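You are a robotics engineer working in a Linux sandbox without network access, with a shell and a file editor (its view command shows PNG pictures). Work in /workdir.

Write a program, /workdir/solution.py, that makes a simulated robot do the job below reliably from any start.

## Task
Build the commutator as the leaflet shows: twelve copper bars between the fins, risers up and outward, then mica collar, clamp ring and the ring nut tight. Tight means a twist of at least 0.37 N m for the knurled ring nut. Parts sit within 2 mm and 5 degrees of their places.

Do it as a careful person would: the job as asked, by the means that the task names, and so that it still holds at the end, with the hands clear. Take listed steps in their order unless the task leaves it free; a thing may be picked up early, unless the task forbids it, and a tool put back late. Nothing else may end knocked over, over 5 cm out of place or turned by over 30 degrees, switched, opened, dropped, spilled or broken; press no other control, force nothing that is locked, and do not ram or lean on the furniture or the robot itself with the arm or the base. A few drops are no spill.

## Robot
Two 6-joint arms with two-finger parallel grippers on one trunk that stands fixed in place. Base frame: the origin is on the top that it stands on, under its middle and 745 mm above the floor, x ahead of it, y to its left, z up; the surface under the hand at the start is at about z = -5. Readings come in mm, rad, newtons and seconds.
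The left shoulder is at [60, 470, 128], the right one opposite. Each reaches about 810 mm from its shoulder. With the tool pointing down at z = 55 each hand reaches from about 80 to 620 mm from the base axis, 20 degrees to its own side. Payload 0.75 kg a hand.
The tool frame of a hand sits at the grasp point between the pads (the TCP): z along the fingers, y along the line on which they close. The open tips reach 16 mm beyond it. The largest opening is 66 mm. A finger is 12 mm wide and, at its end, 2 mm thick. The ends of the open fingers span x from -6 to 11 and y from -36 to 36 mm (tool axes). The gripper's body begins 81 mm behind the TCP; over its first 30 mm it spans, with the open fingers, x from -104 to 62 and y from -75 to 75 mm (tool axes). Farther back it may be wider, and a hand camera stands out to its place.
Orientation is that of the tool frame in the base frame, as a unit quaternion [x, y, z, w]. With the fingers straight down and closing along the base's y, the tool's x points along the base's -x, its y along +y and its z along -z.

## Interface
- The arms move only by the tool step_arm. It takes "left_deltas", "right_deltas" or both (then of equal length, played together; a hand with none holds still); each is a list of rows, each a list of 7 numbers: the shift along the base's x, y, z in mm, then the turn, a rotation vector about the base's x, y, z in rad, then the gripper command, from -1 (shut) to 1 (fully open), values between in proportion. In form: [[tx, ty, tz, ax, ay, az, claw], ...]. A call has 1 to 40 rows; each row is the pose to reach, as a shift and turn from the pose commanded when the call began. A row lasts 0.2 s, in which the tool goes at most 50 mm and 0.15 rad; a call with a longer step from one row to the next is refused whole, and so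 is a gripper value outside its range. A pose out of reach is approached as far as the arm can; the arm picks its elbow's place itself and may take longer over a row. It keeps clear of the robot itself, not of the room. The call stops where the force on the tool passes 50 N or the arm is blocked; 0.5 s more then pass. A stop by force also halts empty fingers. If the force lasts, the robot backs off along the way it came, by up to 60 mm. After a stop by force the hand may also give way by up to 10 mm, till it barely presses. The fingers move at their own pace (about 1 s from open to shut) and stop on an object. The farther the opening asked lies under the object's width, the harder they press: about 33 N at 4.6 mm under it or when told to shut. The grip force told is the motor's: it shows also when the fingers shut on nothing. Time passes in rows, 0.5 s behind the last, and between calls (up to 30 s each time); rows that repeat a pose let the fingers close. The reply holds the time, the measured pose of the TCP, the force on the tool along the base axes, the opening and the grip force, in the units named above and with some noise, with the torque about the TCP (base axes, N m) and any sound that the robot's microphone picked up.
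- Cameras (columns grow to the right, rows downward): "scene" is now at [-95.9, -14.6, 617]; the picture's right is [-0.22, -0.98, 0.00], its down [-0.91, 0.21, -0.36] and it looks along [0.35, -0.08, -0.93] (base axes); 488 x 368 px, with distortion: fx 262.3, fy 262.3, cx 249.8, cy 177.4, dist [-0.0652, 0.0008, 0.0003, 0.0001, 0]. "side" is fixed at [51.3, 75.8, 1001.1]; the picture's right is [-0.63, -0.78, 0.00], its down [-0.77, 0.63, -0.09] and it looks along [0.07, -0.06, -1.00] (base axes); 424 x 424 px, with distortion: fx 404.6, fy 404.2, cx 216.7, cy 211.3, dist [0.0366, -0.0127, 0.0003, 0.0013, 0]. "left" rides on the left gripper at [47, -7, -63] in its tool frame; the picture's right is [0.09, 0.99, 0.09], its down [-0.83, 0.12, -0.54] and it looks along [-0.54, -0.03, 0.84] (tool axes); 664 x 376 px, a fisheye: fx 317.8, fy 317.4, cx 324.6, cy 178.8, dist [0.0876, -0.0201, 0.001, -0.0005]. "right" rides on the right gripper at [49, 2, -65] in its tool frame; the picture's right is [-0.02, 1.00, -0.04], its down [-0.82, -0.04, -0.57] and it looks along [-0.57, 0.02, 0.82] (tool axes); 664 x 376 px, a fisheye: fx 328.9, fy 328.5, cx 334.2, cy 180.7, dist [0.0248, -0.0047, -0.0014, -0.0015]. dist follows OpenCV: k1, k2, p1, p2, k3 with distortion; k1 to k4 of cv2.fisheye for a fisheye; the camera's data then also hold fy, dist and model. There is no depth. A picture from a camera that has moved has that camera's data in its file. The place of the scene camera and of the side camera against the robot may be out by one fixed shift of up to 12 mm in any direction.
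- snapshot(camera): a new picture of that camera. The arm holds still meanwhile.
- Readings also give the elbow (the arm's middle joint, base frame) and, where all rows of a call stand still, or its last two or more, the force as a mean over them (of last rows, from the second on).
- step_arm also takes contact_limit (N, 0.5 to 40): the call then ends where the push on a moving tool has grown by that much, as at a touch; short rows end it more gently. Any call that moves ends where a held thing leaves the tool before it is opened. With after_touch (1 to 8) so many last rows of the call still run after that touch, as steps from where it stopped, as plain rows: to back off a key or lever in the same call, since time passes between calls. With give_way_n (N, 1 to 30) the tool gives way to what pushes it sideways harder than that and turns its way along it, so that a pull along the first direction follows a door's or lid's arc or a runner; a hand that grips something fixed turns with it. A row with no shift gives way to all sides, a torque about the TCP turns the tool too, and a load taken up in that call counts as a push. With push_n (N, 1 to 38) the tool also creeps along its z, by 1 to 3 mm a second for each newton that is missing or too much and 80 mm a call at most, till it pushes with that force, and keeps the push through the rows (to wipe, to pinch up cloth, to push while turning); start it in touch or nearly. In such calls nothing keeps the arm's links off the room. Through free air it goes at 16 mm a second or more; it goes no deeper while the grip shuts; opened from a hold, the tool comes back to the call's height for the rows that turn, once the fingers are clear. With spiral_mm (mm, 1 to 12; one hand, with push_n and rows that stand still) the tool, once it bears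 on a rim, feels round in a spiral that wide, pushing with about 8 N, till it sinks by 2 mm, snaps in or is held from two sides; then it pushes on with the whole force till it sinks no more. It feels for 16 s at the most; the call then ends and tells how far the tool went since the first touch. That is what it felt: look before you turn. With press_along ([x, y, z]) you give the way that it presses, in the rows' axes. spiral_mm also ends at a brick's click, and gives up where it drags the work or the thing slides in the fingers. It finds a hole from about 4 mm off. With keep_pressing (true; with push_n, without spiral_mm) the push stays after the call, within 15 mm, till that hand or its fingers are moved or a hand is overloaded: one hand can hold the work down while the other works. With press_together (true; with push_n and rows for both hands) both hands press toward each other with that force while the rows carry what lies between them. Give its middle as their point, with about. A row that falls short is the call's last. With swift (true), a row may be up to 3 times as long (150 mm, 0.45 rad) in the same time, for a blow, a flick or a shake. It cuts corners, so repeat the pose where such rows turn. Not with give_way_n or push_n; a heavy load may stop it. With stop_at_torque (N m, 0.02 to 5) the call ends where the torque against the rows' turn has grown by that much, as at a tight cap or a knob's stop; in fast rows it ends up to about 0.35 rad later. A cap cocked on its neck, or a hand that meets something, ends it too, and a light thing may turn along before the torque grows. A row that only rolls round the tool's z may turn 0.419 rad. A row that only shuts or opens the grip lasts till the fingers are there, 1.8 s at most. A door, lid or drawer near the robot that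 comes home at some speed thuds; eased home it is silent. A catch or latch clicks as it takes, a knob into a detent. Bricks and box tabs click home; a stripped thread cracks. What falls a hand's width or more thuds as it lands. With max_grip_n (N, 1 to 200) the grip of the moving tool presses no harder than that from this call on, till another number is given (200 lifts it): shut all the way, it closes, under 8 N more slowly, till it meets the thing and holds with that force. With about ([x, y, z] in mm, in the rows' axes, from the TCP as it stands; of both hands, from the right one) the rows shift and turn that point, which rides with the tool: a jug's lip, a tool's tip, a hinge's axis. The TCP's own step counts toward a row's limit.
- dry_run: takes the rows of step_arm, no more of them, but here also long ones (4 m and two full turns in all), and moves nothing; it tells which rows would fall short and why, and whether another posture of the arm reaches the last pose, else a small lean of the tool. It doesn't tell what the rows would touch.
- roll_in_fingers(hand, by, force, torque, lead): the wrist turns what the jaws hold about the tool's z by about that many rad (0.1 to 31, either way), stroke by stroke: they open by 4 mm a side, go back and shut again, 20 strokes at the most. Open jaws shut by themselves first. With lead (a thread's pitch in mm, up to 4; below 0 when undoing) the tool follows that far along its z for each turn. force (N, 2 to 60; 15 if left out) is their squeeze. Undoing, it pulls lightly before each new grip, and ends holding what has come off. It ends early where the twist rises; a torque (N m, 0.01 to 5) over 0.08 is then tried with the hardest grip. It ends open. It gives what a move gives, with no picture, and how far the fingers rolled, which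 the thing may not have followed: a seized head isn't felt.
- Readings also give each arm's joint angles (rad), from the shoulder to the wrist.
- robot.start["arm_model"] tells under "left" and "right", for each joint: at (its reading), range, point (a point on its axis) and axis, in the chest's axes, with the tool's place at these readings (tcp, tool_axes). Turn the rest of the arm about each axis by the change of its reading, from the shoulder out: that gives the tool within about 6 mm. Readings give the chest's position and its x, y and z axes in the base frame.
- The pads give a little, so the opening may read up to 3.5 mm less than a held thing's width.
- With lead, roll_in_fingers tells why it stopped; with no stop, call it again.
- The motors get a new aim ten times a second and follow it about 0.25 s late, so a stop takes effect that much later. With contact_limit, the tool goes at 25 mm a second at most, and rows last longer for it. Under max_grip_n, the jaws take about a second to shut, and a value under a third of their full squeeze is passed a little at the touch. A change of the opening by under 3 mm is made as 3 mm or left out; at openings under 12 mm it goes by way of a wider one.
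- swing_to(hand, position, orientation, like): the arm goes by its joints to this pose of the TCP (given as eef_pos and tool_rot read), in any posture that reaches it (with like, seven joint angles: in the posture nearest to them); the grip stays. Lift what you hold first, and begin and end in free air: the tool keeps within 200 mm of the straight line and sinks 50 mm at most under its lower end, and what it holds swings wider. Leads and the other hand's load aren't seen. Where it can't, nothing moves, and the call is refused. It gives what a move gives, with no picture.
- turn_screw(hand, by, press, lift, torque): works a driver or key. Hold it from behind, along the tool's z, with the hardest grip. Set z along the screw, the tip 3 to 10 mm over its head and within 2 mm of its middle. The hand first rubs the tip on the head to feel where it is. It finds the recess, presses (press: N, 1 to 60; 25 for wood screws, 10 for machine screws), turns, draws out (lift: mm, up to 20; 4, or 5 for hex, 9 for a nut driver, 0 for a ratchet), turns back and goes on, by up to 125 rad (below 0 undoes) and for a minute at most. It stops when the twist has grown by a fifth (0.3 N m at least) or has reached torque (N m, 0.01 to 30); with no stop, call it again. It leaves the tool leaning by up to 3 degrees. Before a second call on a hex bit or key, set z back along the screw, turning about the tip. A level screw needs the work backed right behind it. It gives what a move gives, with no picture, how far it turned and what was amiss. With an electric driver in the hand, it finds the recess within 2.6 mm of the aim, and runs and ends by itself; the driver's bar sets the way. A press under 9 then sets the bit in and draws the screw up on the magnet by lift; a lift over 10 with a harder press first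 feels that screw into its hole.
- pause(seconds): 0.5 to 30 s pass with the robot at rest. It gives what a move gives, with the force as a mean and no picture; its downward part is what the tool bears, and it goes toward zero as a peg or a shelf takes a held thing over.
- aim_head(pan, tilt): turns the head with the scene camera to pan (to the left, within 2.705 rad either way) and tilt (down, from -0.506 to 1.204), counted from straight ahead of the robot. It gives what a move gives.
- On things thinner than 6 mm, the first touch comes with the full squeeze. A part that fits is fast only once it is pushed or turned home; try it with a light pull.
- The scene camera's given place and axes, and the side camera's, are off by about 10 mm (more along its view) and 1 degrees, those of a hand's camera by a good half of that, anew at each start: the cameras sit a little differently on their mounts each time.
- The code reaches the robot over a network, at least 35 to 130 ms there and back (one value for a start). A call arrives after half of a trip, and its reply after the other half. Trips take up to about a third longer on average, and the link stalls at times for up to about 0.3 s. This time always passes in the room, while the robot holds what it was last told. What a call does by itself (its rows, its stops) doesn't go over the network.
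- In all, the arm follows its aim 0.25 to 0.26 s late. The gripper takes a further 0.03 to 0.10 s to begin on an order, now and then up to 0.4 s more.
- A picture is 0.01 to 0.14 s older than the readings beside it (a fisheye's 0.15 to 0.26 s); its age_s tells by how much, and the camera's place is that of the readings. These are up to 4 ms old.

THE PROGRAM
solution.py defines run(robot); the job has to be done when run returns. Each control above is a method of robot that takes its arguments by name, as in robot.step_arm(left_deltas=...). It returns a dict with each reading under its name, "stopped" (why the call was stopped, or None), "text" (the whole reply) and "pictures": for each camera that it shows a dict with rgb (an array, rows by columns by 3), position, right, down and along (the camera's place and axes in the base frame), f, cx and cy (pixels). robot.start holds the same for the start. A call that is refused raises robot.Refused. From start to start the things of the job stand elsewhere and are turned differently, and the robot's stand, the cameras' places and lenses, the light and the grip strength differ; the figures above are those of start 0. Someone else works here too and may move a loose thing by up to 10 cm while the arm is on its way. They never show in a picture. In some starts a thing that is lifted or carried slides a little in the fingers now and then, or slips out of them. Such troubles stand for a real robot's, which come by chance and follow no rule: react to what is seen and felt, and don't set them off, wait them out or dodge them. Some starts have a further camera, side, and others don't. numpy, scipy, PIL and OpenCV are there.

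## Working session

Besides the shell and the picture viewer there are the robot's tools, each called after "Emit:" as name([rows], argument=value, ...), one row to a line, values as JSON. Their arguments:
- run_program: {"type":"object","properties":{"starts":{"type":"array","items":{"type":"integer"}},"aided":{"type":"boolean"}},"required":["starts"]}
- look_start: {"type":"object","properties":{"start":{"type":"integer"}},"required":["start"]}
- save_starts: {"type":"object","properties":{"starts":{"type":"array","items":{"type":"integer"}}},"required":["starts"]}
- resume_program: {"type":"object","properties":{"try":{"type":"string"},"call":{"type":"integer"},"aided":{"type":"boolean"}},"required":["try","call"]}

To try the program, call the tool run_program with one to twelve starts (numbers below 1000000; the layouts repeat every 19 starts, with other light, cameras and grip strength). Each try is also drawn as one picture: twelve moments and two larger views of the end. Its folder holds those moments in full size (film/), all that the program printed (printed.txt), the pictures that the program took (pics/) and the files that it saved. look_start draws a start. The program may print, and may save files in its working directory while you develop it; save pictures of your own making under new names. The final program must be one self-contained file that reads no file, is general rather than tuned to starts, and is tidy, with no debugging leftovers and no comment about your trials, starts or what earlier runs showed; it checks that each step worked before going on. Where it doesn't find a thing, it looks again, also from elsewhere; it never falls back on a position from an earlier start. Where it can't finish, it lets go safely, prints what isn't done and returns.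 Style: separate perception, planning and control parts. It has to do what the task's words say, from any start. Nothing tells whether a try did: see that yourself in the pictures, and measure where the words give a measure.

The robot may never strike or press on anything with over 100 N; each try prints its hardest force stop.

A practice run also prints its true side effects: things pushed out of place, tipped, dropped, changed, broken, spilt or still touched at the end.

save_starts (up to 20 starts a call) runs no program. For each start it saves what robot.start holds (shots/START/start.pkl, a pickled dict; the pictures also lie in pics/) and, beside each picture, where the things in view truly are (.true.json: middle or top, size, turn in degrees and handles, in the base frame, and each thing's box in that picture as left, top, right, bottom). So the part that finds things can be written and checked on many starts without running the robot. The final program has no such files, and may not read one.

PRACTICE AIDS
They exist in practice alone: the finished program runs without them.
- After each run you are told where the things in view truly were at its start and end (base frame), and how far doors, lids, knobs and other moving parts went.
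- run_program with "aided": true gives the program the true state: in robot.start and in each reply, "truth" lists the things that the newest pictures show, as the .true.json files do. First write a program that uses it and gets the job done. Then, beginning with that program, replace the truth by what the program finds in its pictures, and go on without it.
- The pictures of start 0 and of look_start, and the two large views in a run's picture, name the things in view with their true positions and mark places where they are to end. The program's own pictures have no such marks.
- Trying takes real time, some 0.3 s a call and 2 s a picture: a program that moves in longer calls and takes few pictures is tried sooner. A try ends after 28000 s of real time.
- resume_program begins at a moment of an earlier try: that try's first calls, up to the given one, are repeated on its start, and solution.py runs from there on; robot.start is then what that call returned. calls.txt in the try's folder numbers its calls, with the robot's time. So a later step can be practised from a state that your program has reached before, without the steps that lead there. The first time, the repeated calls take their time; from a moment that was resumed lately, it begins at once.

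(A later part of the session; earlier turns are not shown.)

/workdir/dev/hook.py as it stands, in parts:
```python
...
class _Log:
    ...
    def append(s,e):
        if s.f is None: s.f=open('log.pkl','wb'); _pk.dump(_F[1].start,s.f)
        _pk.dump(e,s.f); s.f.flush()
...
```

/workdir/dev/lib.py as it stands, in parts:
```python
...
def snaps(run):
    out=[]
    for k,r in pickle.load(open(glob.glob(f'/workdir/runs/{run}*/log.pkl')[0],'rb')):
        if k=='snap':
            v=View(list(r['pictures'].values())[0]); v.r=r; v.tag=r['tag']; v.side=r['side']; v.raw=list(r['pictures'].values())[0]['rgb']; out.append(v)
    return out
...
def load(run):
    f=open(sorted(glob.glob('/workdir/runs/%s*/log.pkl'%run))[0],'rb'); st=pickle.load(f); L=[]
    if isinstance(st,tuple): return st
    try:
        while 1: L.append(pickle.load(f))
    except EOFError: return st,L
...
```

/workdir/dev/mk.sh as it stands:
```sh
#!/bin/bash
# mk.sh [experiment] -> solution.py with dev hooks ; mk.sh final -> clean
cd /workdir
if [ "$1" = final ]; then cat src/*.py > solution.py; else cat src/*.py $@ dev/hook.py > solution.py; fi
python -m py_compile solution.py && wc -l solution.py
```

Emit:
run_program(starts=[570001,570002,570003,570004,570005,570006,570007,570008,570009,570010,570011,570019])

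```text
start 570001: the program ran to its end; ended at 1095 s after 484 calls; force stops 0; side effects: none; picture: runs/036_start570001/film.png
truly, at the start (base frame, mm): copper bar middle [115.0, 215.0, 21.0], turned 14.0 degrees; copper bar middle [126.0, 172.0, 21.0], turned 14.0 degrees; copper bar middle [136.0, 130.0, 21.0], turned 2.0 degrees; copper bar middle [181.0, 231.0, 21.0], turned 14.0 degrees; copper bar middle [192.0, 189.0, 21.0], turned 18.0 degrees; copper bar middle [202.0, 147.0, 21.0], turned 3.0 degrees; copper bar middle [158.0, -153.0, 21.0], turned -7.0 degrees; copper bar middle [144.0, -194.0, 21.0], turned -12.0 degrees; copper bar middle [130.0, -236.0, 21.0], turned -19.0 degrees; copper bar middle [223.0, -175.0, 21.0], turned -19.0 degrees; copper bar middle [209.0, -216.0, 21.0], turned -19.0 degrees; copper bar middle [194.0, -258.0, 21.0], turned -28.0 degrees; mica collar middle [307.0, 101.0, 1.0], turned -89.0 degrees; steel clamp ring middle [311.0, -186.0, 3.0], turned -110.0 degrees; knurled ring nut middle [402.0, -323.0, -3.0], turned -82.0 degrees; leaflet middle [518.0, -31.0, 132.0], turned -87.0 degrees
truly, at the end (base frame, mm): copper bar middle [235.0, 8.0, 39.0], turned 89.0 degrees; copper bar middle [214.0, 2.0, 39.0], turned 119.0 degrees; copper bar middle [199.0, -13.0, 39.0], turned 149.0 degrees; copper bar middle [271.0, -14.0, 39.0], turned 30.0 degrees; copper bar middle [257.0, 2.0, 39.0], turned 60.0 degrees; copper bar middle [193.0, -34.0, 39.0], turned -179.0 degrees; copper bar middle [199.0, -55.0, 39.0], turned -149.0 degrees; copper bar middle [214.0, -70.0, 39.0], turned -120.0 degrees; copper bar middle [235.0, -76.0, 39.0], turned -89.0 degrees; copper bar middle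 [277.0, -34.0, 39.0], turned 0.0 degrees; copper bar middle [271.0, -55.0, 39.0], turned -30.0 degrees; copper bar middle [256.0, -71.0, 39.0], turned -61.0 degrees; mica collar middle [235.0, -34.0, 59.0], turned -112.0 degrees; steel clamp ring middle [236.0, -34.0, 63.0], turned -88.0 degrees; knurled ring nut middle [235.0, -34.0, 81.0], turned 123.0 degrees; pocket block middle [171.0, -204.0, 0.0], turned -109.0 degrees
Done: twelve bars, the collar and the clamp ring are fitted, and the ring nut is tight.

start 570002: the program ran to its end; ended at 1146 s after 507 calls; force stops 0; side effects: none; picture: runs/036_start570002/film.png
truly, at the start (base frame, mm): copper bar middle [200.0, 192.0, 28.0], turned 24.0 degrees; copper bar middle [218.0, 151.0, 28.0], turned 24.0 degrees; copper bar middle [236.0, 111.0, 28.0], turned 24.0 degrees; copper bar middle [263.0, 219.0, 28.0], turned 24.0 degrees; copper bar middle [281.0, 179.0, 28.0], turned 24.0 degrees; copper bar middle [298.0, 138.0, 28.0], turned 24.0 degrees; copper bar middle [116.0, -166.0, 28.0], turned -5.0 degrees; copper bar middle [117.0, -211.0, 28.0], turned 1.0 degrees; copper bar middle [117.0, -255.0, 28.0], turned 1.0 degrees; copper bar middle [185.0, -166.0, 28.0], turned 1.0 degrees; copper bar middle [185.0, -210.0, 28.0], turned 1.0 degrees; copper bar middle [186.0, -254.0, 28.0], turned 1.0 degrees; mica collar middle [383.0, 86.0, 7.0], turned -117.0 degrees; steel clamp ring middle [326.0, -191.0, 9.0], turned -85.0 degrees; knurled ring nut middle [262.0, -315.0, 4.0], turned -88.0 degrees; pocket block middle [244.0, 163.0, 6.0], turned -66.0 degrees
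truly, at the end (base frame, mm): copper bar middle [222.0, -42.0, 46.0], turned 166.0 degrees; copper bar middle [232.0, -23.0, 46.0], turned 135.0 degrees; copper bar middle [251.0, -11.0, 46.0], turned 105.0 degrees; copper bar middle [273.0, -11.0, 46.0], turned 75.0 degrees; copper bar middle [292.0, -21.0, 46.0], turned 46.0 degrees; copper bar middle [304.0, -40.0, 46.0], turned 16.0 degrees; copper bar middle [222.0, -64.0, 46.0], turned -163.0 degrees; copper bar middle [234.0, -82.0, 46.0], turned -134.0 degrees; copper bar middle [275.0, -93.0, 46.0], turned -74.0 degrees; copper bar middle [253.0, -93.0, 46.0], turned -104.0 degrees; copper bar middle [304.0, -62.0, 46.0], turned -13.0 degrees; copper bar middle [294.0, -81.0, 46.0], turned -43.0 degrees; mica collar middle [263.0, -51.0, 66.0], turned 116.0 degrees; steel clamp ring middle [264.0, -51.0, 70.0], turned -99.0 degrees; knurled ring nut middle [263.0, -52.0, 88.0], turned -133.0 degrees; pocket block middle [246.0, 164.0, 6.0], turned -66.0 degrees
Done: twelve bars, the collar and the clamp ring are fitted, and the ring nut is tight.

start 570003: the program ran to its end; ended at 1127 s after 495 calls; force stops 0; side effects: none; picture: runs/036_start570003/film.png
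truly, at the start (base frame, mm): copper bar middle [147.0, 221.0, 26.0], turned -4.0 degrees; copper bar middle [144.0, 177.0, 26.0], turned -4.0 degrees; copper bar middle [141.0, 132.0, 26.0], turned -4.0 degrees; copper bar middle [216.0, 217.0, 26.0], turned -4.0 degrees; copper bar middle [213.0, 172.0, 26.0], turned -4.0 degrees; copper bar middle [211.0, 128.0, 26.0], turned -4.0 degrees; copper bar middle [69.0, -161.0, 26.0], turned 15.0 degrees; copper bar middle [81.0, -204.0, 26.0], turned 15.0 degrees; copper bar middle [93.0, -247.0, 26.0], turned 15.0 degrees; copper bar middle [136.0, -143.0, 26.0], turned 15.0 degrees; copper bar middle [148.0, -186.0, 26.0], turned 15.0 degrees; copper bar middle [159.0, -229.0, 26.0], turned 15.0 degrees; mica collar middle [259.0, -259.0, 5.0], turned -134.0 degrees; steel clamp ring middle [276.0, -145.0, 7.0], turned -108.0 degrees; knurled ring nut middle [326.0, 240.0, 2.0], turned -92.0 degrees; leaflet middle [506.0, 34.0, 137.0], turned -93.0 degrees
truly, at the end (base frame, mm): copper bar middle [209.0, 62.0, 44.0], turned 81.0 degrees; copper bar middle [187.0, 60.0, 44.0], turned 112.0 degrees; copper bar middle [169.0, 46.0, 44.0], turned 141.0 degrees; copper bar middle [242.0, 36.0, 44.0], turned 22.0 degrees; copper bar middle [245.0, 14.0, 44.0], turned -8.0 degrees; copper bar middle [229.0, 53.0, 44.0], turned 52.0 degrees; copper bar middle [163.0, 4.0, 44.0], turned -157.0 degrees; copper bar middle [177.0, -14.0, 44.0], turned -127.0 degrees; copper bar middle [197.0, -23.0, 44.0], turned -98.0 degrees; copper bar middle [160.0, 26.0, 44.0], turned 172.0 degrees; copper bar middle [219.0, -19.0, 44.0], turned -68.0 degrees; copper bar middle [237.0, -7.0, 44.0], turned -38.0 degrees; mica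 collar middle [202.0, 20.0, 64.0], turned -97.0 degrees; steel clamp ring middle [203.0, 21.0, 68.0], turned -72.0 degrees; knurled ring nut middle [203.0, 20.0, 87.0], turned 44.0 degrees; pocket block middle [174.0, 175.0, 4.0], turned -94.0 degrees
Done: twelve bars, the collar and the clamp ring are fitted, and the ring nut is tight.

start 570004: the program ran to its end; ended at 1100 s after 506 calls; force stops 0; side effects: none; picture: runs/036_start570004/film.png
truly, at the start (base frame, mm): copper bar middle [212.0, 131.0, 26.0], turned 16.0 degrees; copper bar middle [218.0, 89.0, 26.0], turned 7.0 degrees; copper bar middle [223.0, 47.0, 26.0], turned 13.0 degrees; copper bar middle [277.0, 139.0, 26.0], turned 7.0 degrees; copper bar middle [284.0, 96.0, 26.0], turned 8.0 degrees; copper bar middle [288.0, 55.0, 26.0], turned 7.0 degrees; copper bar middle [259.0, -151.0, 26.0], turned -12.0 degrees; copper bar middle [250.0, -193.0, 26.0], turned -12.0 degrees; copper bar middle [241.0, -234.0, 26.0], turned -12.0 degrees; copper bar middle [324.0, -165.0, 26.0], turned -12.0 degrees; copper bar middle [315.0, -207.0, 26.0], turned -12.0 degrees; copper bar middle [306.0, -248.0, 26.0], turned -12.0 degrees; mica collar middle [416.0, -224.0, 7.0], turned -101.0 degrees; steel clamp ring middle [403.0, 94.0, 9.0], turned -102.0 degrees; knurled ring nut middle [382.0, -355.0, 3.0], turned 127.0 degrees; pocket block middle [245.0, 92.0, 6.0], turned -83.0 degrees
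truly, at the end (base frame, mm): copper bar middle [294.0, -11.0, 43.0], turned 115.0 degrees; copper bar middle [278.0, -24.0, 43.0], turned 146.0 degrees; copper bar middle [271.0, -44.0, 43.0], turned 176.0 degrees; copper bar middle [348.0, -29.0, 43.0], turned 26.0 degrees; copper bar middle [334.0, -13.0, 43.0], turned 57.0 degrees; copper bar middle [314.0, -6.0, 43.0], turned 85.0 degrees; copper bar middle [275.0, -65.0, 43.0], turned -154.0 degrees; copper bar middle [289.0, -81.0, 43.0], turned -124.0 degrees; copper bar middle [308.0, -88.0, 43.0], turned -94.0 degrees; copper bar middle [352.0, -50.0, 43.0], turned -4.0 degrees; copper bar middle [345.0, -70.0, 43.0], turned -34.0 degrees; copper bar middle [329.0, -84.0, 43.0], turned -64.0 degrees; mica collar middle [312.0, -47.0, 63.0], turned 143.0 degrees; steel clamp ring middle [311.0, -47.0, 67.0], turned -82.0 degrees; knurled ring nut middle [311.0, -47.0, 84.0], turned 124.0 degrees; pocket block middle [277.0, -199.0, 6.0], turned -102.0 degrees
Done: twelve bars, the collar and the clamp ring are fitted, and the ring nut is tight.

start 570005: the program ran to its end; ended at 1046 s after 461 calls; force stops 0; side effects: none; picture: runs/036_start570005/film.png
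truly, at the start (base frame, mm): copper bar middle [159.0, 187.0, 29.0], turned -14.0 degrees; copper bar middle [156.0, 142.0, 29.0], turned -3.0 degrees; copper bar middle [154.0, 97.0, 29.0], turned -3.0 degrees; copper bar middle [228.0, 183.0, 29.0], turned -2.0 degrees; copper bar middle [226.0, 138.0, 29.0], turned -3.0 degrees; copper bar middle [224.0, 94.0, 29.0], turned -3.0 degrees; copper bar middle [196.0, -203.0, 29.0], turned -3.0 degrees; copper bar middle [193.0, -247.0, 29.0], turned -3.0 degrees; copper bar middle [190.0, -291.0, 29.0], turned -14.0 degrees; copper bar middle [265.0, -207.0, 29.0], turned -3.0 degrees; copper bar middle [263.0, -252.0, 29.0], turned -3.0 degrees; copper bar middle [260.0, -296.0, 29.0], turned -3.0 degrees; mica collar middle [419.0, 152.0, 8.0], turned -71.0 degrees; steel clamp ring middle [391.0, -250.0, 10.0], turned -93.0 degrees; knurled ring nut middle [495.0, -300.0, 5.0], turned -62.0 degrees; pocket block middle [186.0, 140.0, 7.0], turned -93.0 degrees
truly, at the end (base frame, mm): copper bar middle [276.0, -17.0, 47.0], turned 116.0 degrees; copper bar middle [259.0, -32.0, 47.0], turned 146.0 degrees; copper bar middle [252.0, -53.0, 47.0], turned 176.0 degrees; copper bar middle [334.0, -36.0, 47.0], turned 28.0 degrees; copper bar middle [318.0, -19.0, 47.0], turned 57.0 degrees; copper bar middle [297.0, -13.0, 47.0], turned 86.0 degrees; copper bar middle [256.0, -75.0, 47.0], turned -153.0 degrees; copper bar middle [271.0, -92.0, 47.0], turned -123.0 degrees; copper bar middle [292.0, -99.0, 47.0], turned -94.0 degrees; copper bar middle [314.0, -94.0, 47.0], turned -64.0 degrees; copper bar middle [338.0, -58.0, 47.0], turned -3.0 degrees; copper bar middle [331.0, -79.0, 47.0], turned -34.0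 degrees; mica collar middle [295.0, -55.0, 68.0], turned -97.0 degrees; steel clamp ring middle [295.0, -55.0, 72.0], turned -119.0 degrees; knurled ring nut middle [295.0, -56.0, 90.0], turned 142.0 degrees; pocket block middle [222.0, -249.0, 7.0], turned -94.0 degrees
Done: twelve bars, the collar and the clamp ring are fitted, and the ring nut is tight.

start 570006: the program ran to its end; ended at 1339 s after 559 calls; force stops 0; side effects: none; picture: runs/036_start570006/film.png
truly, at the start (base frame, mm): copper bar middle [164.0, 176.0, 23.0], turned 2.0 degrees; copper bar middle [165.0, 129.0, 23.0], turned 11.0 degrees; copper bar middle [166.0, 86.0, 23.0], turned 2.0 degrees; copper bar middle [233.0, 177.0, 23.0], turned -8.0 degrees; copper bar middle [234.0, 133.0, 23.0], turned 2.0 degrees; copper bar middle [236.0, 88.0, 23.0], turned 2.0 degrees; copper bar middle [201.0, -204.0, 23.0], turned -22.0 degrees; copper bar middle [176.0, -241.0, 23.0], turned -34.0 degrees; copper bar middle [151.0, -278.0, 23.0], turned -34.0 degrees; copper bar middle [258.0, -243.0, 23.0], turned -34.0 degrees; copper bar middle [233.0, -280.0, 23.0], turned -34.0 degrees; copper bar middle [208.0, -317.0, 23.0], turned -34.0 degrees; mica collar middle [351.0, 177.0, 2.0], turned -103.0 degrees; steel clamp ring middle [378.0, -147.0, 4.0], turned -79.0 degrees; knurled ring nut middle [344.0, -287.0, -1.0], turned -64.0 degrees; pocket block middle [194.0, 132.0, 1.0], turned -88.0 degrees
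truly, at the end (base frame, mm): copper bar middle [251.0, -5.0, 41.0], turned 113.0 degrees; copper bar middle [234.0, -18.0, 41.0], turned 142.0 degrees; copper bar middle [225.0, -39.0, 41.0], turned 173.0 degrees; copper bar middle [294.0, -10.0, 41.0], turned 54.0 degrees; copper bar middle [308.0, -27.0, 41.0], turned 23.0 degrees; copper bar middle [273.0, -2.0, 41.0], turned 84.0 degrees; copper bar middle [262.0, -87.0, 41.0], turned -98.0 degrees; copper bar middle [242.0, -79.0, 41.0], turned -127.0 degrees; copper bar middle [229.0, -61.0, 41.0], turned -157.0 degrees; copper bar middle [311.0, -49.0, 41.0], turned -7.0 degrees; copper bar middle [302.0, -70.0, 41.0], turned -38.0 degrees; copper bar middle [285.0, -84.0, 41.0], turned -68.0 degrees; mica collar middle [268.0, -44.0, 62.0], turned 160.0 degrees; steel clamp ring middle [268.0, -44.0, 66.0], turned -109.0 degrees; knurled ring nut middle [268.0, -44.0, 84.0], turned -6.0 degrees; pocket block middle [200.0, -257.0, 1.0], turned -124.0 degrees
Done: twelve bars, the collar and the clamp ring are fitted, and the ring nut is tight.

start 570007: the program ran to its end; ended at 1358 s after 552 calls; force stops 0; side effects: none; picture: runs/036_start570007/film.png
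truly, at the start (base frame, mm): copper bar middle [208.0, 197.0, 24.0], turned -15.0 degrees; copper bar middle [196.0, 155.0, 24.0], turned -15.0 degrees; copper bar middle [185.0, 113.0, 24.0], turned -15.0 degrees; copper bar middle [273.0, 180.0, 24.0], turned -15.0 degrees; copper bar middle [262.0, 138.0, 24.0], turned -15.0 degrees; copper bar middle [251.0, 96.0, 24.0], turned -26.0 degrees; copper bar middle [169.0, -164.0, 24.0], turned -4.0 degrees; copper bar middle [161.0, -206.0, 24.0], turned -10.0 degrees; copper bar middle [154.0, -249.0, 24.0], turned -10.0 degrees; copper bar middle [236.0, -175.0, 24.0], turned -10.0 degrees; copper bar middle [228.0, -218.0, 24.0], turned -10.0 degrees; copper bar middle [221.0, -261.0, 24.0], turned -10.0 degrees; mica collar middle [313.0, -197.0, 3.0], turned -103.0 degrees; steel clamp ring middle [379.0, 50.0, 5.0], turned 57.0 degrees; knurled ring nut middle [294.0, -288.0, 0.0], turned -94.0 degrees; leaflet middle [529.0, -34.0, 128.0], turned -103.0 degrees
truly, at the end (base frame, mm): copper bar middle [217.0, 28.0, 41.0], turned 108.0 degrees; copper bar middle [199.0, 15.0, 41.0], turned 138.0 degrees; copper bar middle [189.0, -4.0, 41.0], turned 169.0 degrees; copper bar middle [270.0, 1.0, 41.0], turned 19.0 degrees; copper bar middle [258.0, 19.0, 41.0], turned 49.0 degrees; copper bar middle [238.0, 29.0, 41.0], turned 79.0 degrees; copper bar middle [190.0, -25.0, 41.0], turned -161.0 degrees; copper bar middle [222.0, -53.0, 41.0], turned -101.0 degrees; copper bar middle [203.0, -43.0, 41.0], turned -131.0 degrees; copper bar middle [262.0, -40.0, 41.0], turned -42.0 degrees; copper bar middle [243.0, -52.0, 41.0], turned -72.0 degrees; copper bar middle [272.0, -20.0, 41.0], turned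 -12.0 degrees; mica collar middle [230.0, -13.0, 61.0], turned -91.0 degrees; steel clamp ring middle [230.0, -13.0, 65.0], turned 68.0 degrees; knurled ring nut middle [230.0, -12.0, 83.0], turned 9.0 degrees; pocket block middle [189.0, -211.0, 2.0], turned -100.0 degrees
Done: twelve bars, the collar and the clamp ring are fitted, and the ring nut is tight.

start 570008: the program ran to its end; ended at 1081 s after 491 calls; force stops 0; side effects: none; picture: runs/036_start570008/film.png
truly, at the start (base frame, mm): copper bar middle [151.0, 246.0, 22.0], turned 4.0 degrees; copper bar middle [155.0, 202.0, 22.0], turned 4.0 degrees; copper bar middle [158.0, 157.0, 22.0], turned 13.0 degrees; copper bar middle [221.0, 252.0, 22.0], turned 4.0 degrees; copper bar middle [224.0, 207.0, 22.0], turned 4.0 degrees; copper bar middle [228.0, 162.0, 22.0], turned 16.0 degrees; copper bar middle [171.0, -148.0, 22.0], turned 14.0 degrees; copper bar middle [177.0, -193.0, 22.0], turned 19.0 degrees; copper bar middle [183.0, -237.0, 22.0], turned 7.0 degrees; copper bar middle [240.0, -140.0, 22.0], turned 7.0 degrees; copper bar middle [246.0, -184.0, 22.0], turned 7.0 degrees; copper bar middle [252.0, -228.0, 22.0], turned 7.0 degrees; mica collar middle [406.0, -244.0, 1.0], turned -66.0 degrees; steel clamp ring middle [328.0, 237.0, 3.0], turned -97.0 degrees; knurled ring nut middle [348.0, -181.0, -2.0], turned -131.0 degrees; pocket block middle [206.0, -189.0, 0.0], turned -83.0 degrees
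truly, at the end (base frame, mm): copper bar middle [253.0, 44.0, 40.0], turned 95.0 degrees; copper bar middle [232.0, 36.0, 40.0], turned 124.0 degrees; copper bar middle [217.0, 20.0, 40.0], turned 154.0 degrees; copper bar middle [292.0, 26.0, 40.0], turned 35.0 degrees; copper bar middle [299.0, 5.0, 40.0], turned 5.0 degrees; copper bar middle [275.0, 40.0, 40.0], turned 65.0 degrees; copper bar middle [221.0, -23.0, 40.0], turned -145.0 degrees; copper bar middle [214.0, -2.0, 40.0], turned -177.0 degrees; copper bar middle [238.0, -38.0, 40.0], turned -115.0 degrees; copper bar middle [260.0, -41.0, 40.0], turned -84.0 degrees; copper bar middle [281.0, -34.0, 40.0], turned -56.0 degrees; copper bar middle [295.0, -17.0, 40.0], turned -25.0 degrees; mica collar middle [256.0, 1.0, 61.0], turned -85.0 degrees; steel clamp ring middle [257.0, 0.0, 65.0], turned -94.0 degrees; knurled ring nut middle [256.0, 1.0, 83.0], turned 94.0 degrees; pocket block middle [206.0, -189.0, 0.0], turned -82.0 degrees
Done: twelve bars, the collar and the clamp ring are fitted, and the ring nut is tight.

start 570009: the program ran to its end; ended at 1077 s after 465 calls; force stops 0; side effects: none; picture: runs/036_start570009/film.png
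truly, at the start (base frame, mm): copper bar middle [121.0, 251.0, 22.0], turned 8.0 degrees; copper bar middle [127.0, 209.0, 22.0], turned 20.0 degrees; copper bar middle [133.0, 166.0, 22.0], turned 14.0 degrees; copper bar middle [187.0, 260.0, 22.0], turned 8.0 degrees; copper bar middle [193.0, 218.0, 22.0], turned 8.0 degrees; copper bar middle [198.0, 175.0, 22.0], turned 8.0 degrees; copper bar middle [157.0, -76.0, 22.0], turned 8.0 degrees; copper bar middle [163.0, -118.0, 22.0], turned 8.0 degrees; copper bar middle [169.0, -161.0, 22.0], turned 8.0 degrees; copper bar middle [223.0, -67.0, 22.0], turned 8.0 degrees; copper bar middle [229.0, -109.0, 22.0], turned 8.0 degrees; copper bar middle [235.0, -151.0, 22.0], turned 8.0 degrees; mica collar middle [363.0, -240.0, 2.0], turned 18.0 degrees; steel clamp ring middle [353.0, -47.0, 4.0], turned -77.0 degrees; knurled ring nut middle [353.0, 145.0, -1.0], turned -98.0 degrees; leaflet middle [510.0, 134.0, 131.0], turned -80.0 degrees
truly, at the end (base frame, mm): copper bar middle [189.0, 104.0, 39.0], turned 99.0 degrees; copper bar middle [170.0, 96.0, 39.0], turned 127.0 degrees; copper bar middle [157.0, 79.0, 39.0], turned 157.0 degrees; copper bar middle [236.0, 69.0, 39.0], turned 8.0 degrees; copper bar middle [227.0, 89.0, 39.0], turned 39.0 degrees; copper bar middle [211.0, 102.0, 39.0], turned 68.0 degrees; copper bar middle [162.0, 38.0, 39.0], turned -142.0 degrees; copper bar middle [154.0, 58.0, 39.0], turned -173.0 degrees; copper bar middle [179.0, 25.0, 39.0], turned -112.0 degrees; copper bar middle [200.0, 23.0, 39.0], turned -82.0 degrees; copper bar middle [220.0, 31.0, 39.0], turned -53.0 degrees; copper bar middle [233.0, 48.0, 39.0], turned -22.0 degrees; mica collar middle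 [195.0, 64.0, 59.0], turned -108.0 degrees; steel clamp ring middle [194.0, 65.0, 63.0], turned -92.0 degrees; knurled ring nut middle [195.0, 63.0, 81.0], turned 94.0 degrees; leaflet middle [510.0, 134.0, 131.0], turned -80.0 degrees
Done: twelve bars, the collar and the clamp ring are fitted, and the ring nut is tight.

start 570010: the program ran to its end; ended at 1777 s after 729 calls; force stops 0; side effects: none; picture: runs/036_start570010/film.png
truly, at the start (base frame, mm): copper bar middle [171.0, 156.0, 29.0], turned -18.0 degrees; copper bar middle [157.0, 113.0, 29.0], turned -18.0 degrees; copper bar middle [143.0, 70.0, 29.0], turned -7.0 degrees; copper bar middle [237.0, 134.0, 29.0], turned -18.0 degrees; copper bar middle [223.0, 91.0, 29.0], turned -18.0 degrees; copper bar middle [209.0, 48.0, 29.0], turned -22.0 degrees; copper bar middle [193.0, -248.0, 29.0], turned 23.0 degrees; copper bar middle [211.0, -290.0, 29.0], turned 23.0 degrees; copper bar middle [229.0, -331.0, 29.0], turned 23.0 degrees; copper bar middle [257.0, -221.0, 29.0], turned 23.0 degrees; copper bar middle [275.0, -262.0, 29.0], turned 23.0 degrees; copper bar middle [293.0, -303.0, 29.0], turned 14.0 degrees; mica collar middle [428.0, 177.0, 8.0], turned -109.0 degrees; steel clamp ring middle [424.0, -208.0, 10.0], turned -88.0 degrees; knurled ring nut middle [348.0, -349.0, 4.0], turned -144.0 degrees; pocket block middle [238.0, -278.0, 7.0], turned -67.0 degrees
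truly, at the end (base frame, mm): copper bar middle [329.0, -20.0, 47.0], turned 82.0 degrees; copper bar middle [281.0, -58.0, 47.0], turned 173.0 degrees; copper bar middle [364.0, -46.0, 47.0], turned 24.0 degrees; copper bar middle [350.0, -28.0, 47.0], turned 54.0 degrees; copper bar middle [307.0, -23.0, 47.0], turned 113.0 degrees; copper bar middle [289.0, -37.0, 47.0], turned 143.0 degrees; copper bar middle [285.0, -80.0, 47.0], turned -157.0 degrees; copper bar middle [298.0, -97.0, 47.0], turned -127.0 degrees; copper bar middle [359.0, -89.0, 47.0], turned -37.0 degrees; copper bar middle [319.0, -106.0, 47.0], turned -97.0 degrees; copper bar middle [341.0, -102.0, 47.0], turned -67.0 degrees; copper bar middle [367.0, -68.0, 47.0], turned -7.0 degrees; mica collar middle [324.0, -64.0, 68.0], turned -94.0 degrees; steel clamp ring middle [324.0, -63.0, 72.0], turned -119.0 degrees; knurled ring nut middle [324.0, -63.0, 90.0], turned 111.0 degrees; pocket block middle [237.0, -279.0, 7.0], turned -67.0 degrees
Done: twelve bars, the collar and the clamp ring are fitted, and the ring nut is tight.

start 570011: the program ran to its end; ended at 1088 s after 481 calls; force stops 0; side effects: none; picture: runs/036_start570011/film.png
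truly, at the start (base frame, mm): copper bar middle [30.0, 199.0, 22.0], turned -1.0 degrees; copper bar middle [29.0, 156.0, 22.0], turned -1.0 degrees; copper bar middle [28.0, 113.0, 22.0], turned -10.0 degrees; copper bar middle [98.0, 198.0, 22.0], turned -1.0 degrees; copper bar middle [97.0, 154.0, 22.0], turned 2.0 degrees; copper bar middle [96.0, 110.0, 22.0], turned -1.0 degrees; copper bar middle [78.0, -188.0, 22.0], turned 3.0 degrees; copper bar middle [80.0, -232.0, 22.0], turned 3.0 degrees; copper bar middle [83.0, -275.0, 22.0], turned 3.0 degrees; copper bar middle [146.0, -184.0, 22.0], turned 3.0 degrees; copper bar middle [148.0, -228.0, 22.0], turned 3.0 degrees; copper bar middle [150.0, -272.0, 22.0], turned -9.0 degrees; mica collar middle [292.0, -151.0, 2.0], turned -110.0 degrees; steel clamp ring middle [262.0, 132.0, 4.0], turned -54.0 degrees; knurled ring nut middle [292.0, -263.0, -2.0], turned -101.0 degrees; leaflet middle [514.0, 33.0, 125.0], turned -88.0 degrees
truly, at the end (base frame, mm): copper bar middle [206.0, 18.0, 40.0], turned 88.0 degrees; copper bar middle [185.0, 13.0, 40.0], turned 119.0 degrees; copper bar middle [169.0, -2.0, 40.0], turned 149.0 degrees; copper bar middle [242.0, -4.0, 40.0], turned 29.0 degrees; copper bar middle [226.0, 12.0, 40.0], turned 59.0 degrees; copper bar middle [247.0, -25.0, 40.0], turned -2.0 degrees; copper bar middle [168.0, -44.0, 40.0], turned -152.0 degrees; copper bar middle [183.0, -60.0, 40.0], turned -122.0 degrees; copper bar middle [163.0, -23.0, 40.0], turned 178.0 degrees; copper bar middle [203.0, -66.0, 40.0], turned -91.0 degrees; copper bar middle [225.0, -61.0, 40.0], turned -62.0 degrees; copper bar middle [241.0, -46.0, 40.0], turned -31.0 degrees; mica collar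 middle [205.0, -24.0, 60.0], turned -89.0 degrees; steel clamp ring middle [206.0, -24.0, 64.0], turned -57.0 degrees; knurled ring nut middle [205.0, -24.0, 82.0], turned -113.0 degrees; pocket block middle [109.0, -230.0, 1.0], turned -87.0 degrees
Done: twelve bars, the collar and the clamp ring are fitted, and the ring nut is tight.

start 570019: the program ran to its end; ended at 1162 s after 505 calls; force stops 0; side effects: none; picture: runs/036_start570019/film.png
truly, at the start (base frame, mm): copper bar middle [51.0, 187.0, 24.0], turned 45.0 degrees; copper bar middle [87.0, 162.0, 24.0], turned 56.0 degrees; copper bar middle [122.0, 138.0, 24.0], turned 56.0 degrees; copper bar middle [89.0, 241.0, 24.0], turned 56.0 degrees; copper bar middle [124.0, 217.0, 24.0], turned 59.0 degrees; copper bar middle [160.0, 193.0, 24.0], turned 66.0 degrees; copper bar middle [168.0, -170.0, 24.0], turned -1.0 degrees; copper bar middle [168.0, -213.0, 24.0], turned -1.0 degrees; copper bar middle [168.0, -256.0, 24.0], turned -1.0 degrees; copper bar middle [235.0, -171.0, 24.0], turned -1.0 degrees; copper bar middle [234.0, -213.0, 24.0], turned -1.0 degrees; copper bar middle [234.0, -256.0, 24.0], turned -1.0 degrees; mica collar middle [278.0, 192.0, 4.0], turned -59.0 degrees; steel clamp ring middle [351.0, -14.0, 6.0], turned -88.0 degrees; knurled ring nut middle [295.0, -321.0, 1.0], turned 23.0 degrees; leaflet middle [515.0, 111.0, 136.0], turned -75.0 degrees
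truly, at the end (base frame, mm): copper bar middle [188.0, -9.0, 41.0], turned -165.0 degrees; copper bar middle [188.0, 12.0, 41.0], turned 163.0 degrees; copper bar middle [199.0, 31.0, 41.0], turned 134.0 degrees; copper bar middle [218.0, 41.0, 41.0], turned 105.0 degrees; copper bar middle [239.0, 41.0, 41.0], turned 75.0 degrees; copper bar middle [257.0, 30.0, 41.0], turned 46.0 degrees; copper bar middle [199.0, -28.0, 41.0], turned -135.0 degrees; copper bar middle [217.0, -38.0, 41.0], turned -106.0 degrees; copper bar middle [238.0, -39.0, 41.0], turned -76.0 degrees; copper bar middle [257.0, -28.0, 41.0], turned -46.0 degrees; copper bar middle [268.0, 12.0, 41.0], turned 15.0 degrees; copper bar middle [268.0, -10.0, 41.0], turned -16.0 degrees; mica collar middle [228.0, 1.0, 61.0], turned -90.0 degrees; steel clamp ring middle [228.0, 1.0, 65.0], turned -96.0 degrees; knurled ring nut middle [228.0, 2.0, 82.0], turned 180.0 degrees; pocket block middle [196.0, -213.0, 3.0], turned -91.0 degrees
Done: twelve bars, the collar and the clamp ring are fitted, and the ring nut is tight.
```

```bash
cd /workdir && for r in runs/036_*; do echo "$r: $(awk 'NF>4' $r/calls.txt | cut -c1-110 | tr '\n' ';')"; done | cut -c1-600; cat src/*.py | cmp - solution.py && cmp solution.py runs/036_start570010/solution.py && echo same; cp solution.py solution_final_ctx8.py.bak; ls runs/036_start570010
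```

```text
runs/036_start570001: 
runs/036_start570002: 
runs/036_start570003: 
runs/036_start570004: 
runs/036_start570005: 
runs/036_start570006: 
runs/036_start570007: 
runs/036_start570008: 
runs/036_start570009: 
runs/036_start570010: 
runs/036_start570011: 
runs/036_start570019: 
same
calls.txt
film
film.png
pics
printed.txt
solution.py
```

View /workdir/runs/036_start570010/film.png

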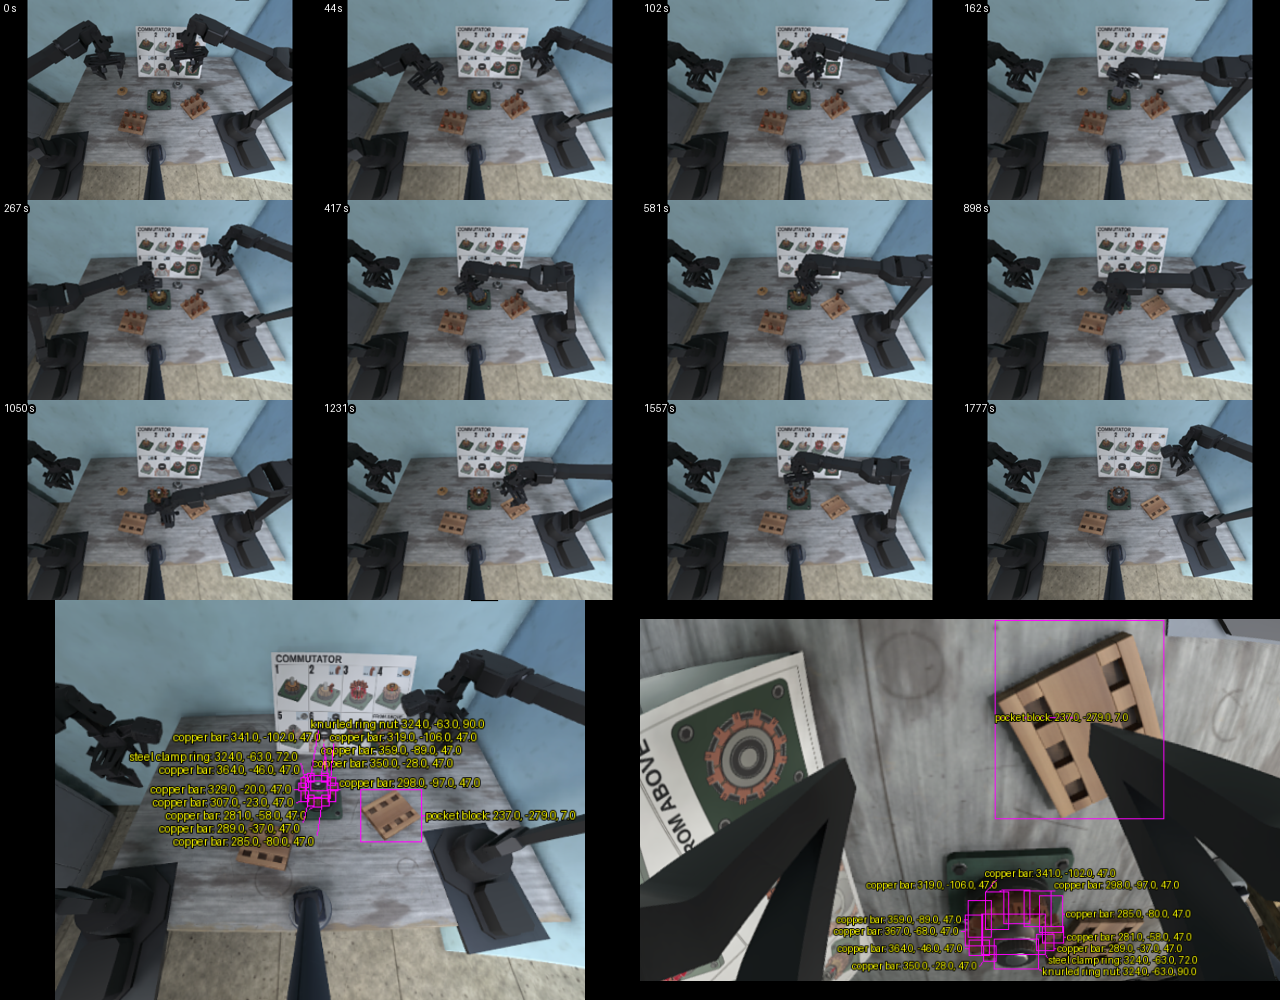

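```bash
cd /workdir && ls runs/036_start570010/pics | sed -n '1,12p;$p'; ls runs/036_start570010/pics | wc -l; cat > tmp/s4.py <<'E'
import glob,json,numpy as np,os
for r in sorted(glob.glob('runs/036_*')):
    calls=[l.split() for l in open(r+'/calls.txt')]; snaps=[int(c[0]) for c in calls if c[-1]=='snapshot']
    js=[f for f in sorted(glob.glob(r+'/pics/*.json')) if 'true' not in f and not os.path.basename(f).startswith('000')]
    z=np.array([json.load(open(f))['position'][2] for f in js]); hi=z>232
    runs=[];i=0
    while i<len(z):
        j=i
        while j<len(z) and hi[j]: j+=1
        if j-i>=10: runs.append((os.path.basename(js[i])[:-5],j-i,snaps[i-1] if len(snaps)==len(js) else None,snaps[i] if len(snaps)==len(js) else None))
        i=j+1
    print(r,len(snaps),len(js),runs[1:])
E
python tmp/s4.py
```

```text
000_left.json
000_left.png
000_right.json
000_right.png
000_scene.json
000_scene.png
000_side.json
000_side.png
004_left.json
004_left.png
008_right.json
008_right.png
783_right.png
286
runs/036_start570001 92 92 []
runs/036_start570002 94 94 []
runs/036_start570003 94 94 []
runs/036_start570004 93 93 []
runs/036_start570005 92 92 []
runs/036_start570006 121 121 [('278_right', 18, 230, 239)]
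runs/036_start570007 118 118 [('317_right', 18, 267, 276)]
runs/036_start570008 93 93 []
runs/036_start570009 92 92 []
runs/036_start570010 139 139 [('539_right', 18, 485, 488)]
runs/036_start570011 93 93 []
runs/036_start570019 94 94 []
```

```bash
cd /workdir && cat > tmp/s5.py <<'E'
import glob,json,numpy as np,os,cv2,sys
r='runs/036_start570010'
js=[f for f in sorted(glob.glob(r+'/pics/*.json')) if 'true' not in f]
print(' '.join('%s%s'%(os.path.basename(f)[:5],np.round(json.load(open(f))['position']).astype(int).tolist()) for f in js[28:122]).replace(', ',','))
E
python tmp/s5.py; python - <<'E'
import cv2,glob,numpy as np
fs=sorted(glob.glob('/workdir/runs/036_start570010/film/*.png'))[4:10]
ims=[cv2.resize(cv2.imread(f)[110:300,130:390],None,fx=2,fy=2,interpolation=cv2.INTER_CUBIC) for f in fs]
cv2.imwrite('/workdir/tmp/a.png',np.vstack([np.hstack(ims[:3]),np.hstack(ims[3:])]))
E
```

```text
093_l[364,-22,219] 098_l[287,-70,226] 102_l[193,234,146] 105_l[195,228,126] 112_l[272,2,193] 137_l[250,165,151] 141_l[248,163,127] 148_l[271,3,192] 153_l[272,1,186] 160_l[268,4,178] 169_l[163,23,108] 186_r[159,-107,151] 188_r[158,-102,131] 194_r[345,9,204] 205_r[348,0,195] 208_r[268,-418,120] 211_r[265,-410,104] 218_r[319,-158,170] 229_r[311,-153,162] 232_r[276,-261,155] 235_r[277,-261,138] 242_r[267,-108,201] 252_r[269,-102,196] 256_r[294,-303,158] 259_r[297,-302,137] 265_r[299,-132,198] 275_r[295,-122,193] 278_r[214,-289,158] 280_r[211,-289,137] 287_r[254,-40,200] 296_r[259,-36,195] 300_r[217,-303,167] 302_r[221,-309,145] 311_r[269,-88,214] 320_r[273,-83,207] 325_r[307,-348,157] 327_r[306,-348,138] 332_r[370,-115,198] 342_r[360,-115,194] 347_l[221,69,173] 350_l[224,75,153] 358_l[274,-49,220] 369_l[283,-55,208] 373_l[263,210,150] 375_l[261,205,127] 382_l[309,22,192] 393_l[300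,16,188] 396_l[182,190,147] 398_l[181,185,127] 405_l[270,0,192] 410_l[272,0,187] 415_l[269,5,181] 424_l[163,12,118] 440_r[159,-76,160] 442_r[160,-77,143] 451_r[270,-28,214] 461_r[281,-29,208] 469_l[153,148,148] 473_l[155,147,126] 481_l[270,1,190] 487_l[269,3,179] 492_l[267,3,176] 501_l[167,20,113] 516_r[160,-133,137] 519_r[158,-127,118] 527_r[397,-102,185] 536_r[391,-103,182] 539_r[257,-341,276] 541_r[228,-277,274] 544_r[159,-158,265] 547_r[145,-270,277] 551_r[116,-103,277] 553_r[251,-28,264] 555_r[350,-62,280] 557_r[255,-238,267] 559_r[268,-216,264] 564_l[250,347,277] 566_l[223,286,278] 569_l[160,173,264] 572_l[142,274,280] 575_l[124,110,281] 578_l[263,40,270] 580_l[358,78,275] 582_l[254,248,271] 584_l[269,221,270] 589_r[316,-245,201] 591_r[248,-349,202] 594_r[112,-232,202] 597_r[204,-150,202] 602_r[339,-320,232] 604_r[275,-402,199] 608_r[248,-203,201] 613_r[369,-109,244] 615_r[287,-167,202]
```

View /workdir/tmp/a.png

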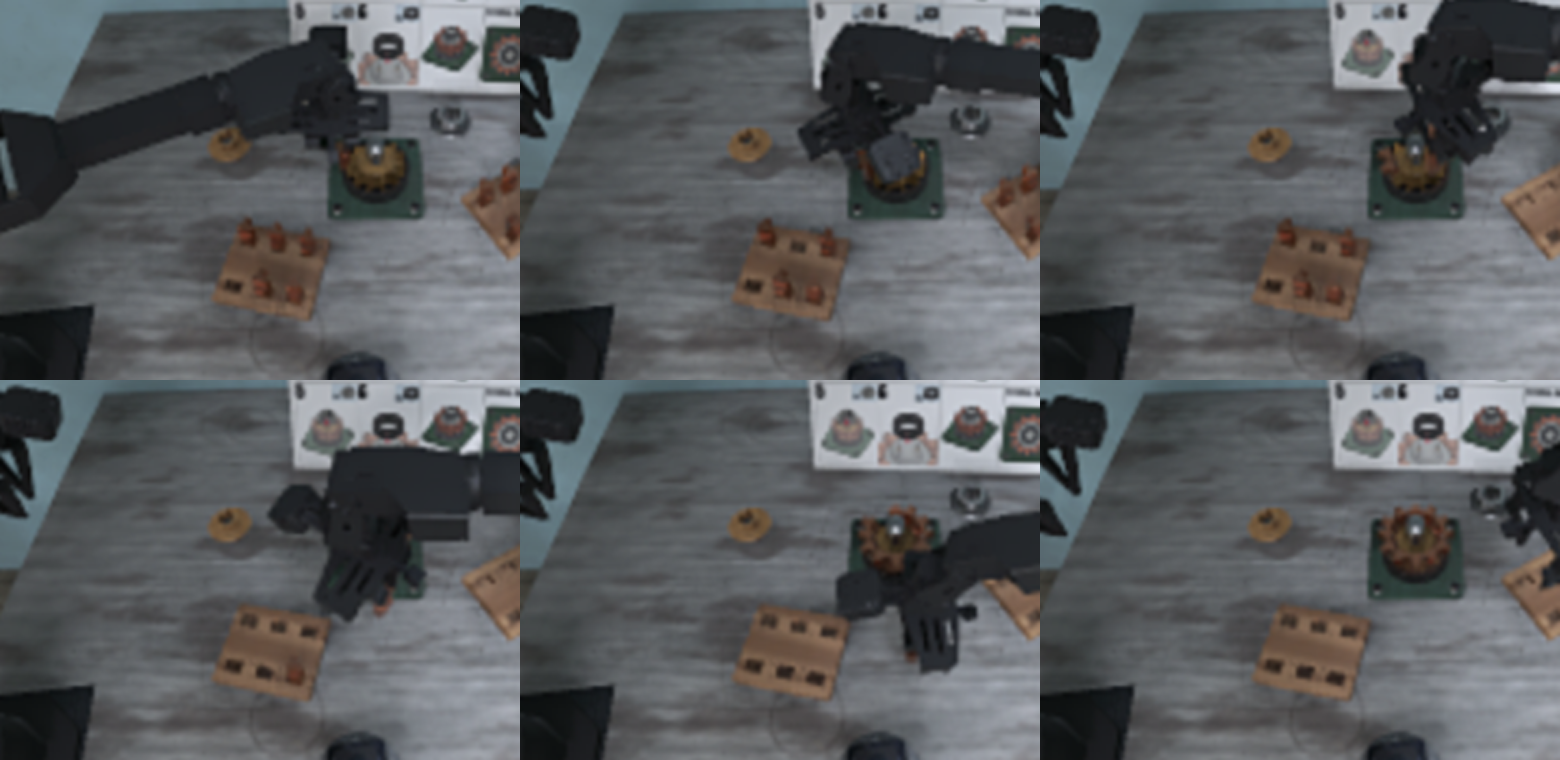

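```bash
cd /workdir && dev/mk.sh
```

```text
2121 solution.py
```

Emit:
run_program(starts=[570010,570007])

```text
start 570010: the program ran to its end; ended at 1172 s after 527 calls; force stops 0; side effects: none; picture: runs/037_start570010/film.png
truly, at the start (base frame, mm): copper bar middle [171.0, 156.0, 29.0], turned -18.0 degrees; copper bar middle [157.0, 113.0, 29.0], turned -18.0 degrees; copper bar middle [143.0, 70.0, 29.0], turned -7.0 degrees; copper bar middle [237.0, 134.0, 29.0], turned -18.0 degrees; copper bar middle [223.0, 91.0, 29.0], turned -18.0 degrees; copper bar middle [209.0, 48.0, 29.0], turned -22.0 degrees; copper bar middle [193.0, -248.0, 29.0], turned 23.0 degrees; copper bar middle [211.0, -290.0, 29.0], turned 23.0 degrees; copper bar middle [229.0, -331.0, 29.0], turned 23.0 degrees; copper bar middle [257.0, -221.0, 29.0], turned 23.0 degrees; copper bar middle [275.0, -262.0, 29.0], turned 23.0 degrees; copper bar middle [293.0, -303.0, 29.0], turned 14.0 degrees; mica collar middle [428.0, 177.0, 8.0], turned -109.0 degrees; steel clamp ring middle [424.0, -208.0, 10.0], turned -88.0 degrees; knurled ring nut middle [348.0, -349.0, 4.0], turned -144.0 degrees; pocket block middle [238.0, -278.0, 7.0], turned -67.0 degrees
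truly, at the end (base frame, mm): copper bar middle [329.0, -20.0, 47.0], turned 84.0 degrees; copper bar middle [290.0, -37.0, 47.0], turned 143.0 degrees; copper bar middle [281.0, -57.0, 47.0], turned 173.0 degrees; copper bar middle [351.0, -28.0, 47.0], turned 53.0 degrees; copper bar middle [307.0, -23.0, 47.0], turned 113.0 degrees; copper bar middle [364.0, -46.0, 47.0], turned 23.0 degrees; copper bar middle [284.0, -80.0, 47.0], turned -157.0 degrees; copper bar middle [298.0, -98.0, 47.0], turned -126.0 degrees; copper bar middle [359.0, -89.0, 47.0], turned -37.0 degrees; copper bar middle [319.0, -106.0, 47.0], turned -97.0 degrees; copper bar middle [341.0, -103.0, 47.0], turned -67.0 degrees; copper bar middle [367.0, -68.0, 47.0], turned -8.0 degrees; mica collar middle [324.0, -64.0, 68.0], turned -93.0 degrees; steel clamp ring middle [324.0, -64.0, 72.0], turned 151.0 degrees; knurled ring nut middle [324.0, -63.0, 90.0], turned 112.0 degrees; pocket block middle [237.0, -278.0, 7.0], turned -67.0 degrees
twist 0.62
Done: twelve bars, the collar and the clamp ring are fitted, and the ring nut is tight.
cpu 60 MB 238

start 570007: the program ran to its end; ended at 1157 s after 488 calls; force stops 0; side effects: none; picture: runs/037_start570007/film.png
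truly, at the start (base frame, mm): copper bar middle [208.0, 197.0, 24.0], turned -15.0 degrees; copper bar middle [196.0, 155.0, 24.0], turned -15.0 degrees; copper bar middle [185.0, 113.0, 24.0], turned -15.0 degrees; copper bar middle [273.0, 180.0, 24.0], turned -15.0 degrees; copper bar middle [262.0, 138.0, 24.0], turned -15.0 degrees; copper bar middle [251.0, 96.0, 24.0], turned -26.0 degrees; copper bar middle [169.0, -164.0, 24.0], turned -4.0 degrees; copper bar middle [161.0, -206.0, 24.0], turned -10.0 degrees; copper bar middle [154.0, -249.0, 24.0], turned -10.0 degrees; copper bar middle [236.0, -175.0, 24.0], turned -10.0 degrees; copper bar middle [228.0, -218.0, 24.0], turned -10.0 degrees; copper bar middle [221.0, -261.0, 24.0], turned -10.0 degrees; mica collar middle [313.0, -197.0, 3.0], turned -103.0 degrees; steel clamp ring middle [379.0, 50.0, 5.0], turned 57.0 degrees; knurled ring nut middle [294.0, -288.0, 0.0], turned -94.0 degrees; leaflet middle [529.0, -34.0, 128.0], turned -103.0 degrees
truly, at the end (base frame, mm): copper bar middle [217.0, 27.0, 41.0], turned 108.0 degrees; copper bar middle [199.0, 15.0, 41.0], turned 138.0 degrees; copper bar middle [189.0, -4.0, 41.0], turned 169.0 degrees; copper bar middle [270.0, 1.0, 41.0], turned 19.0 degrees; copper bar middle [258.0, 19.0, 41.0], turned 49.0 degrees; copper bar middle [239.0, 29.0, 41.0], turned 79.0 degrees; copper bar middle [191.0, -25.0, 41.0], turned -161.0 degrees; copper bar middle [222.0, -53.0, 41.0], turned -101.0 degrees; copper bar middle [202.0, -44.0, 41.0], turned -131.0 degrees; copper bar middle [262.0, -40.0, 41.0], turned -42.0 degrees; copper bar middle [243.0, -52.0, 41.0], turned -72.0 degrees; copper bar middle [271.0, -21.0, 41.0], turned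 -12.0 degrees; mica collar middle [230.0, -13.0, 61.0], turned -91.0 degrees; steel clamp ring middle [231.0, -13.0, 65.0], turned 68.0 degrees; knurled ring nut middle [230.0, -12.0, 83.0], turned 8.0 degrees; pocket block middle [190.0, -211.0, 2.0], turned -100.0 degrees
twist 0.61
Done: twelve bars, the collar and the clamp ring are fitted, and the ring nut is tight.
cpu 57 MB 239
```

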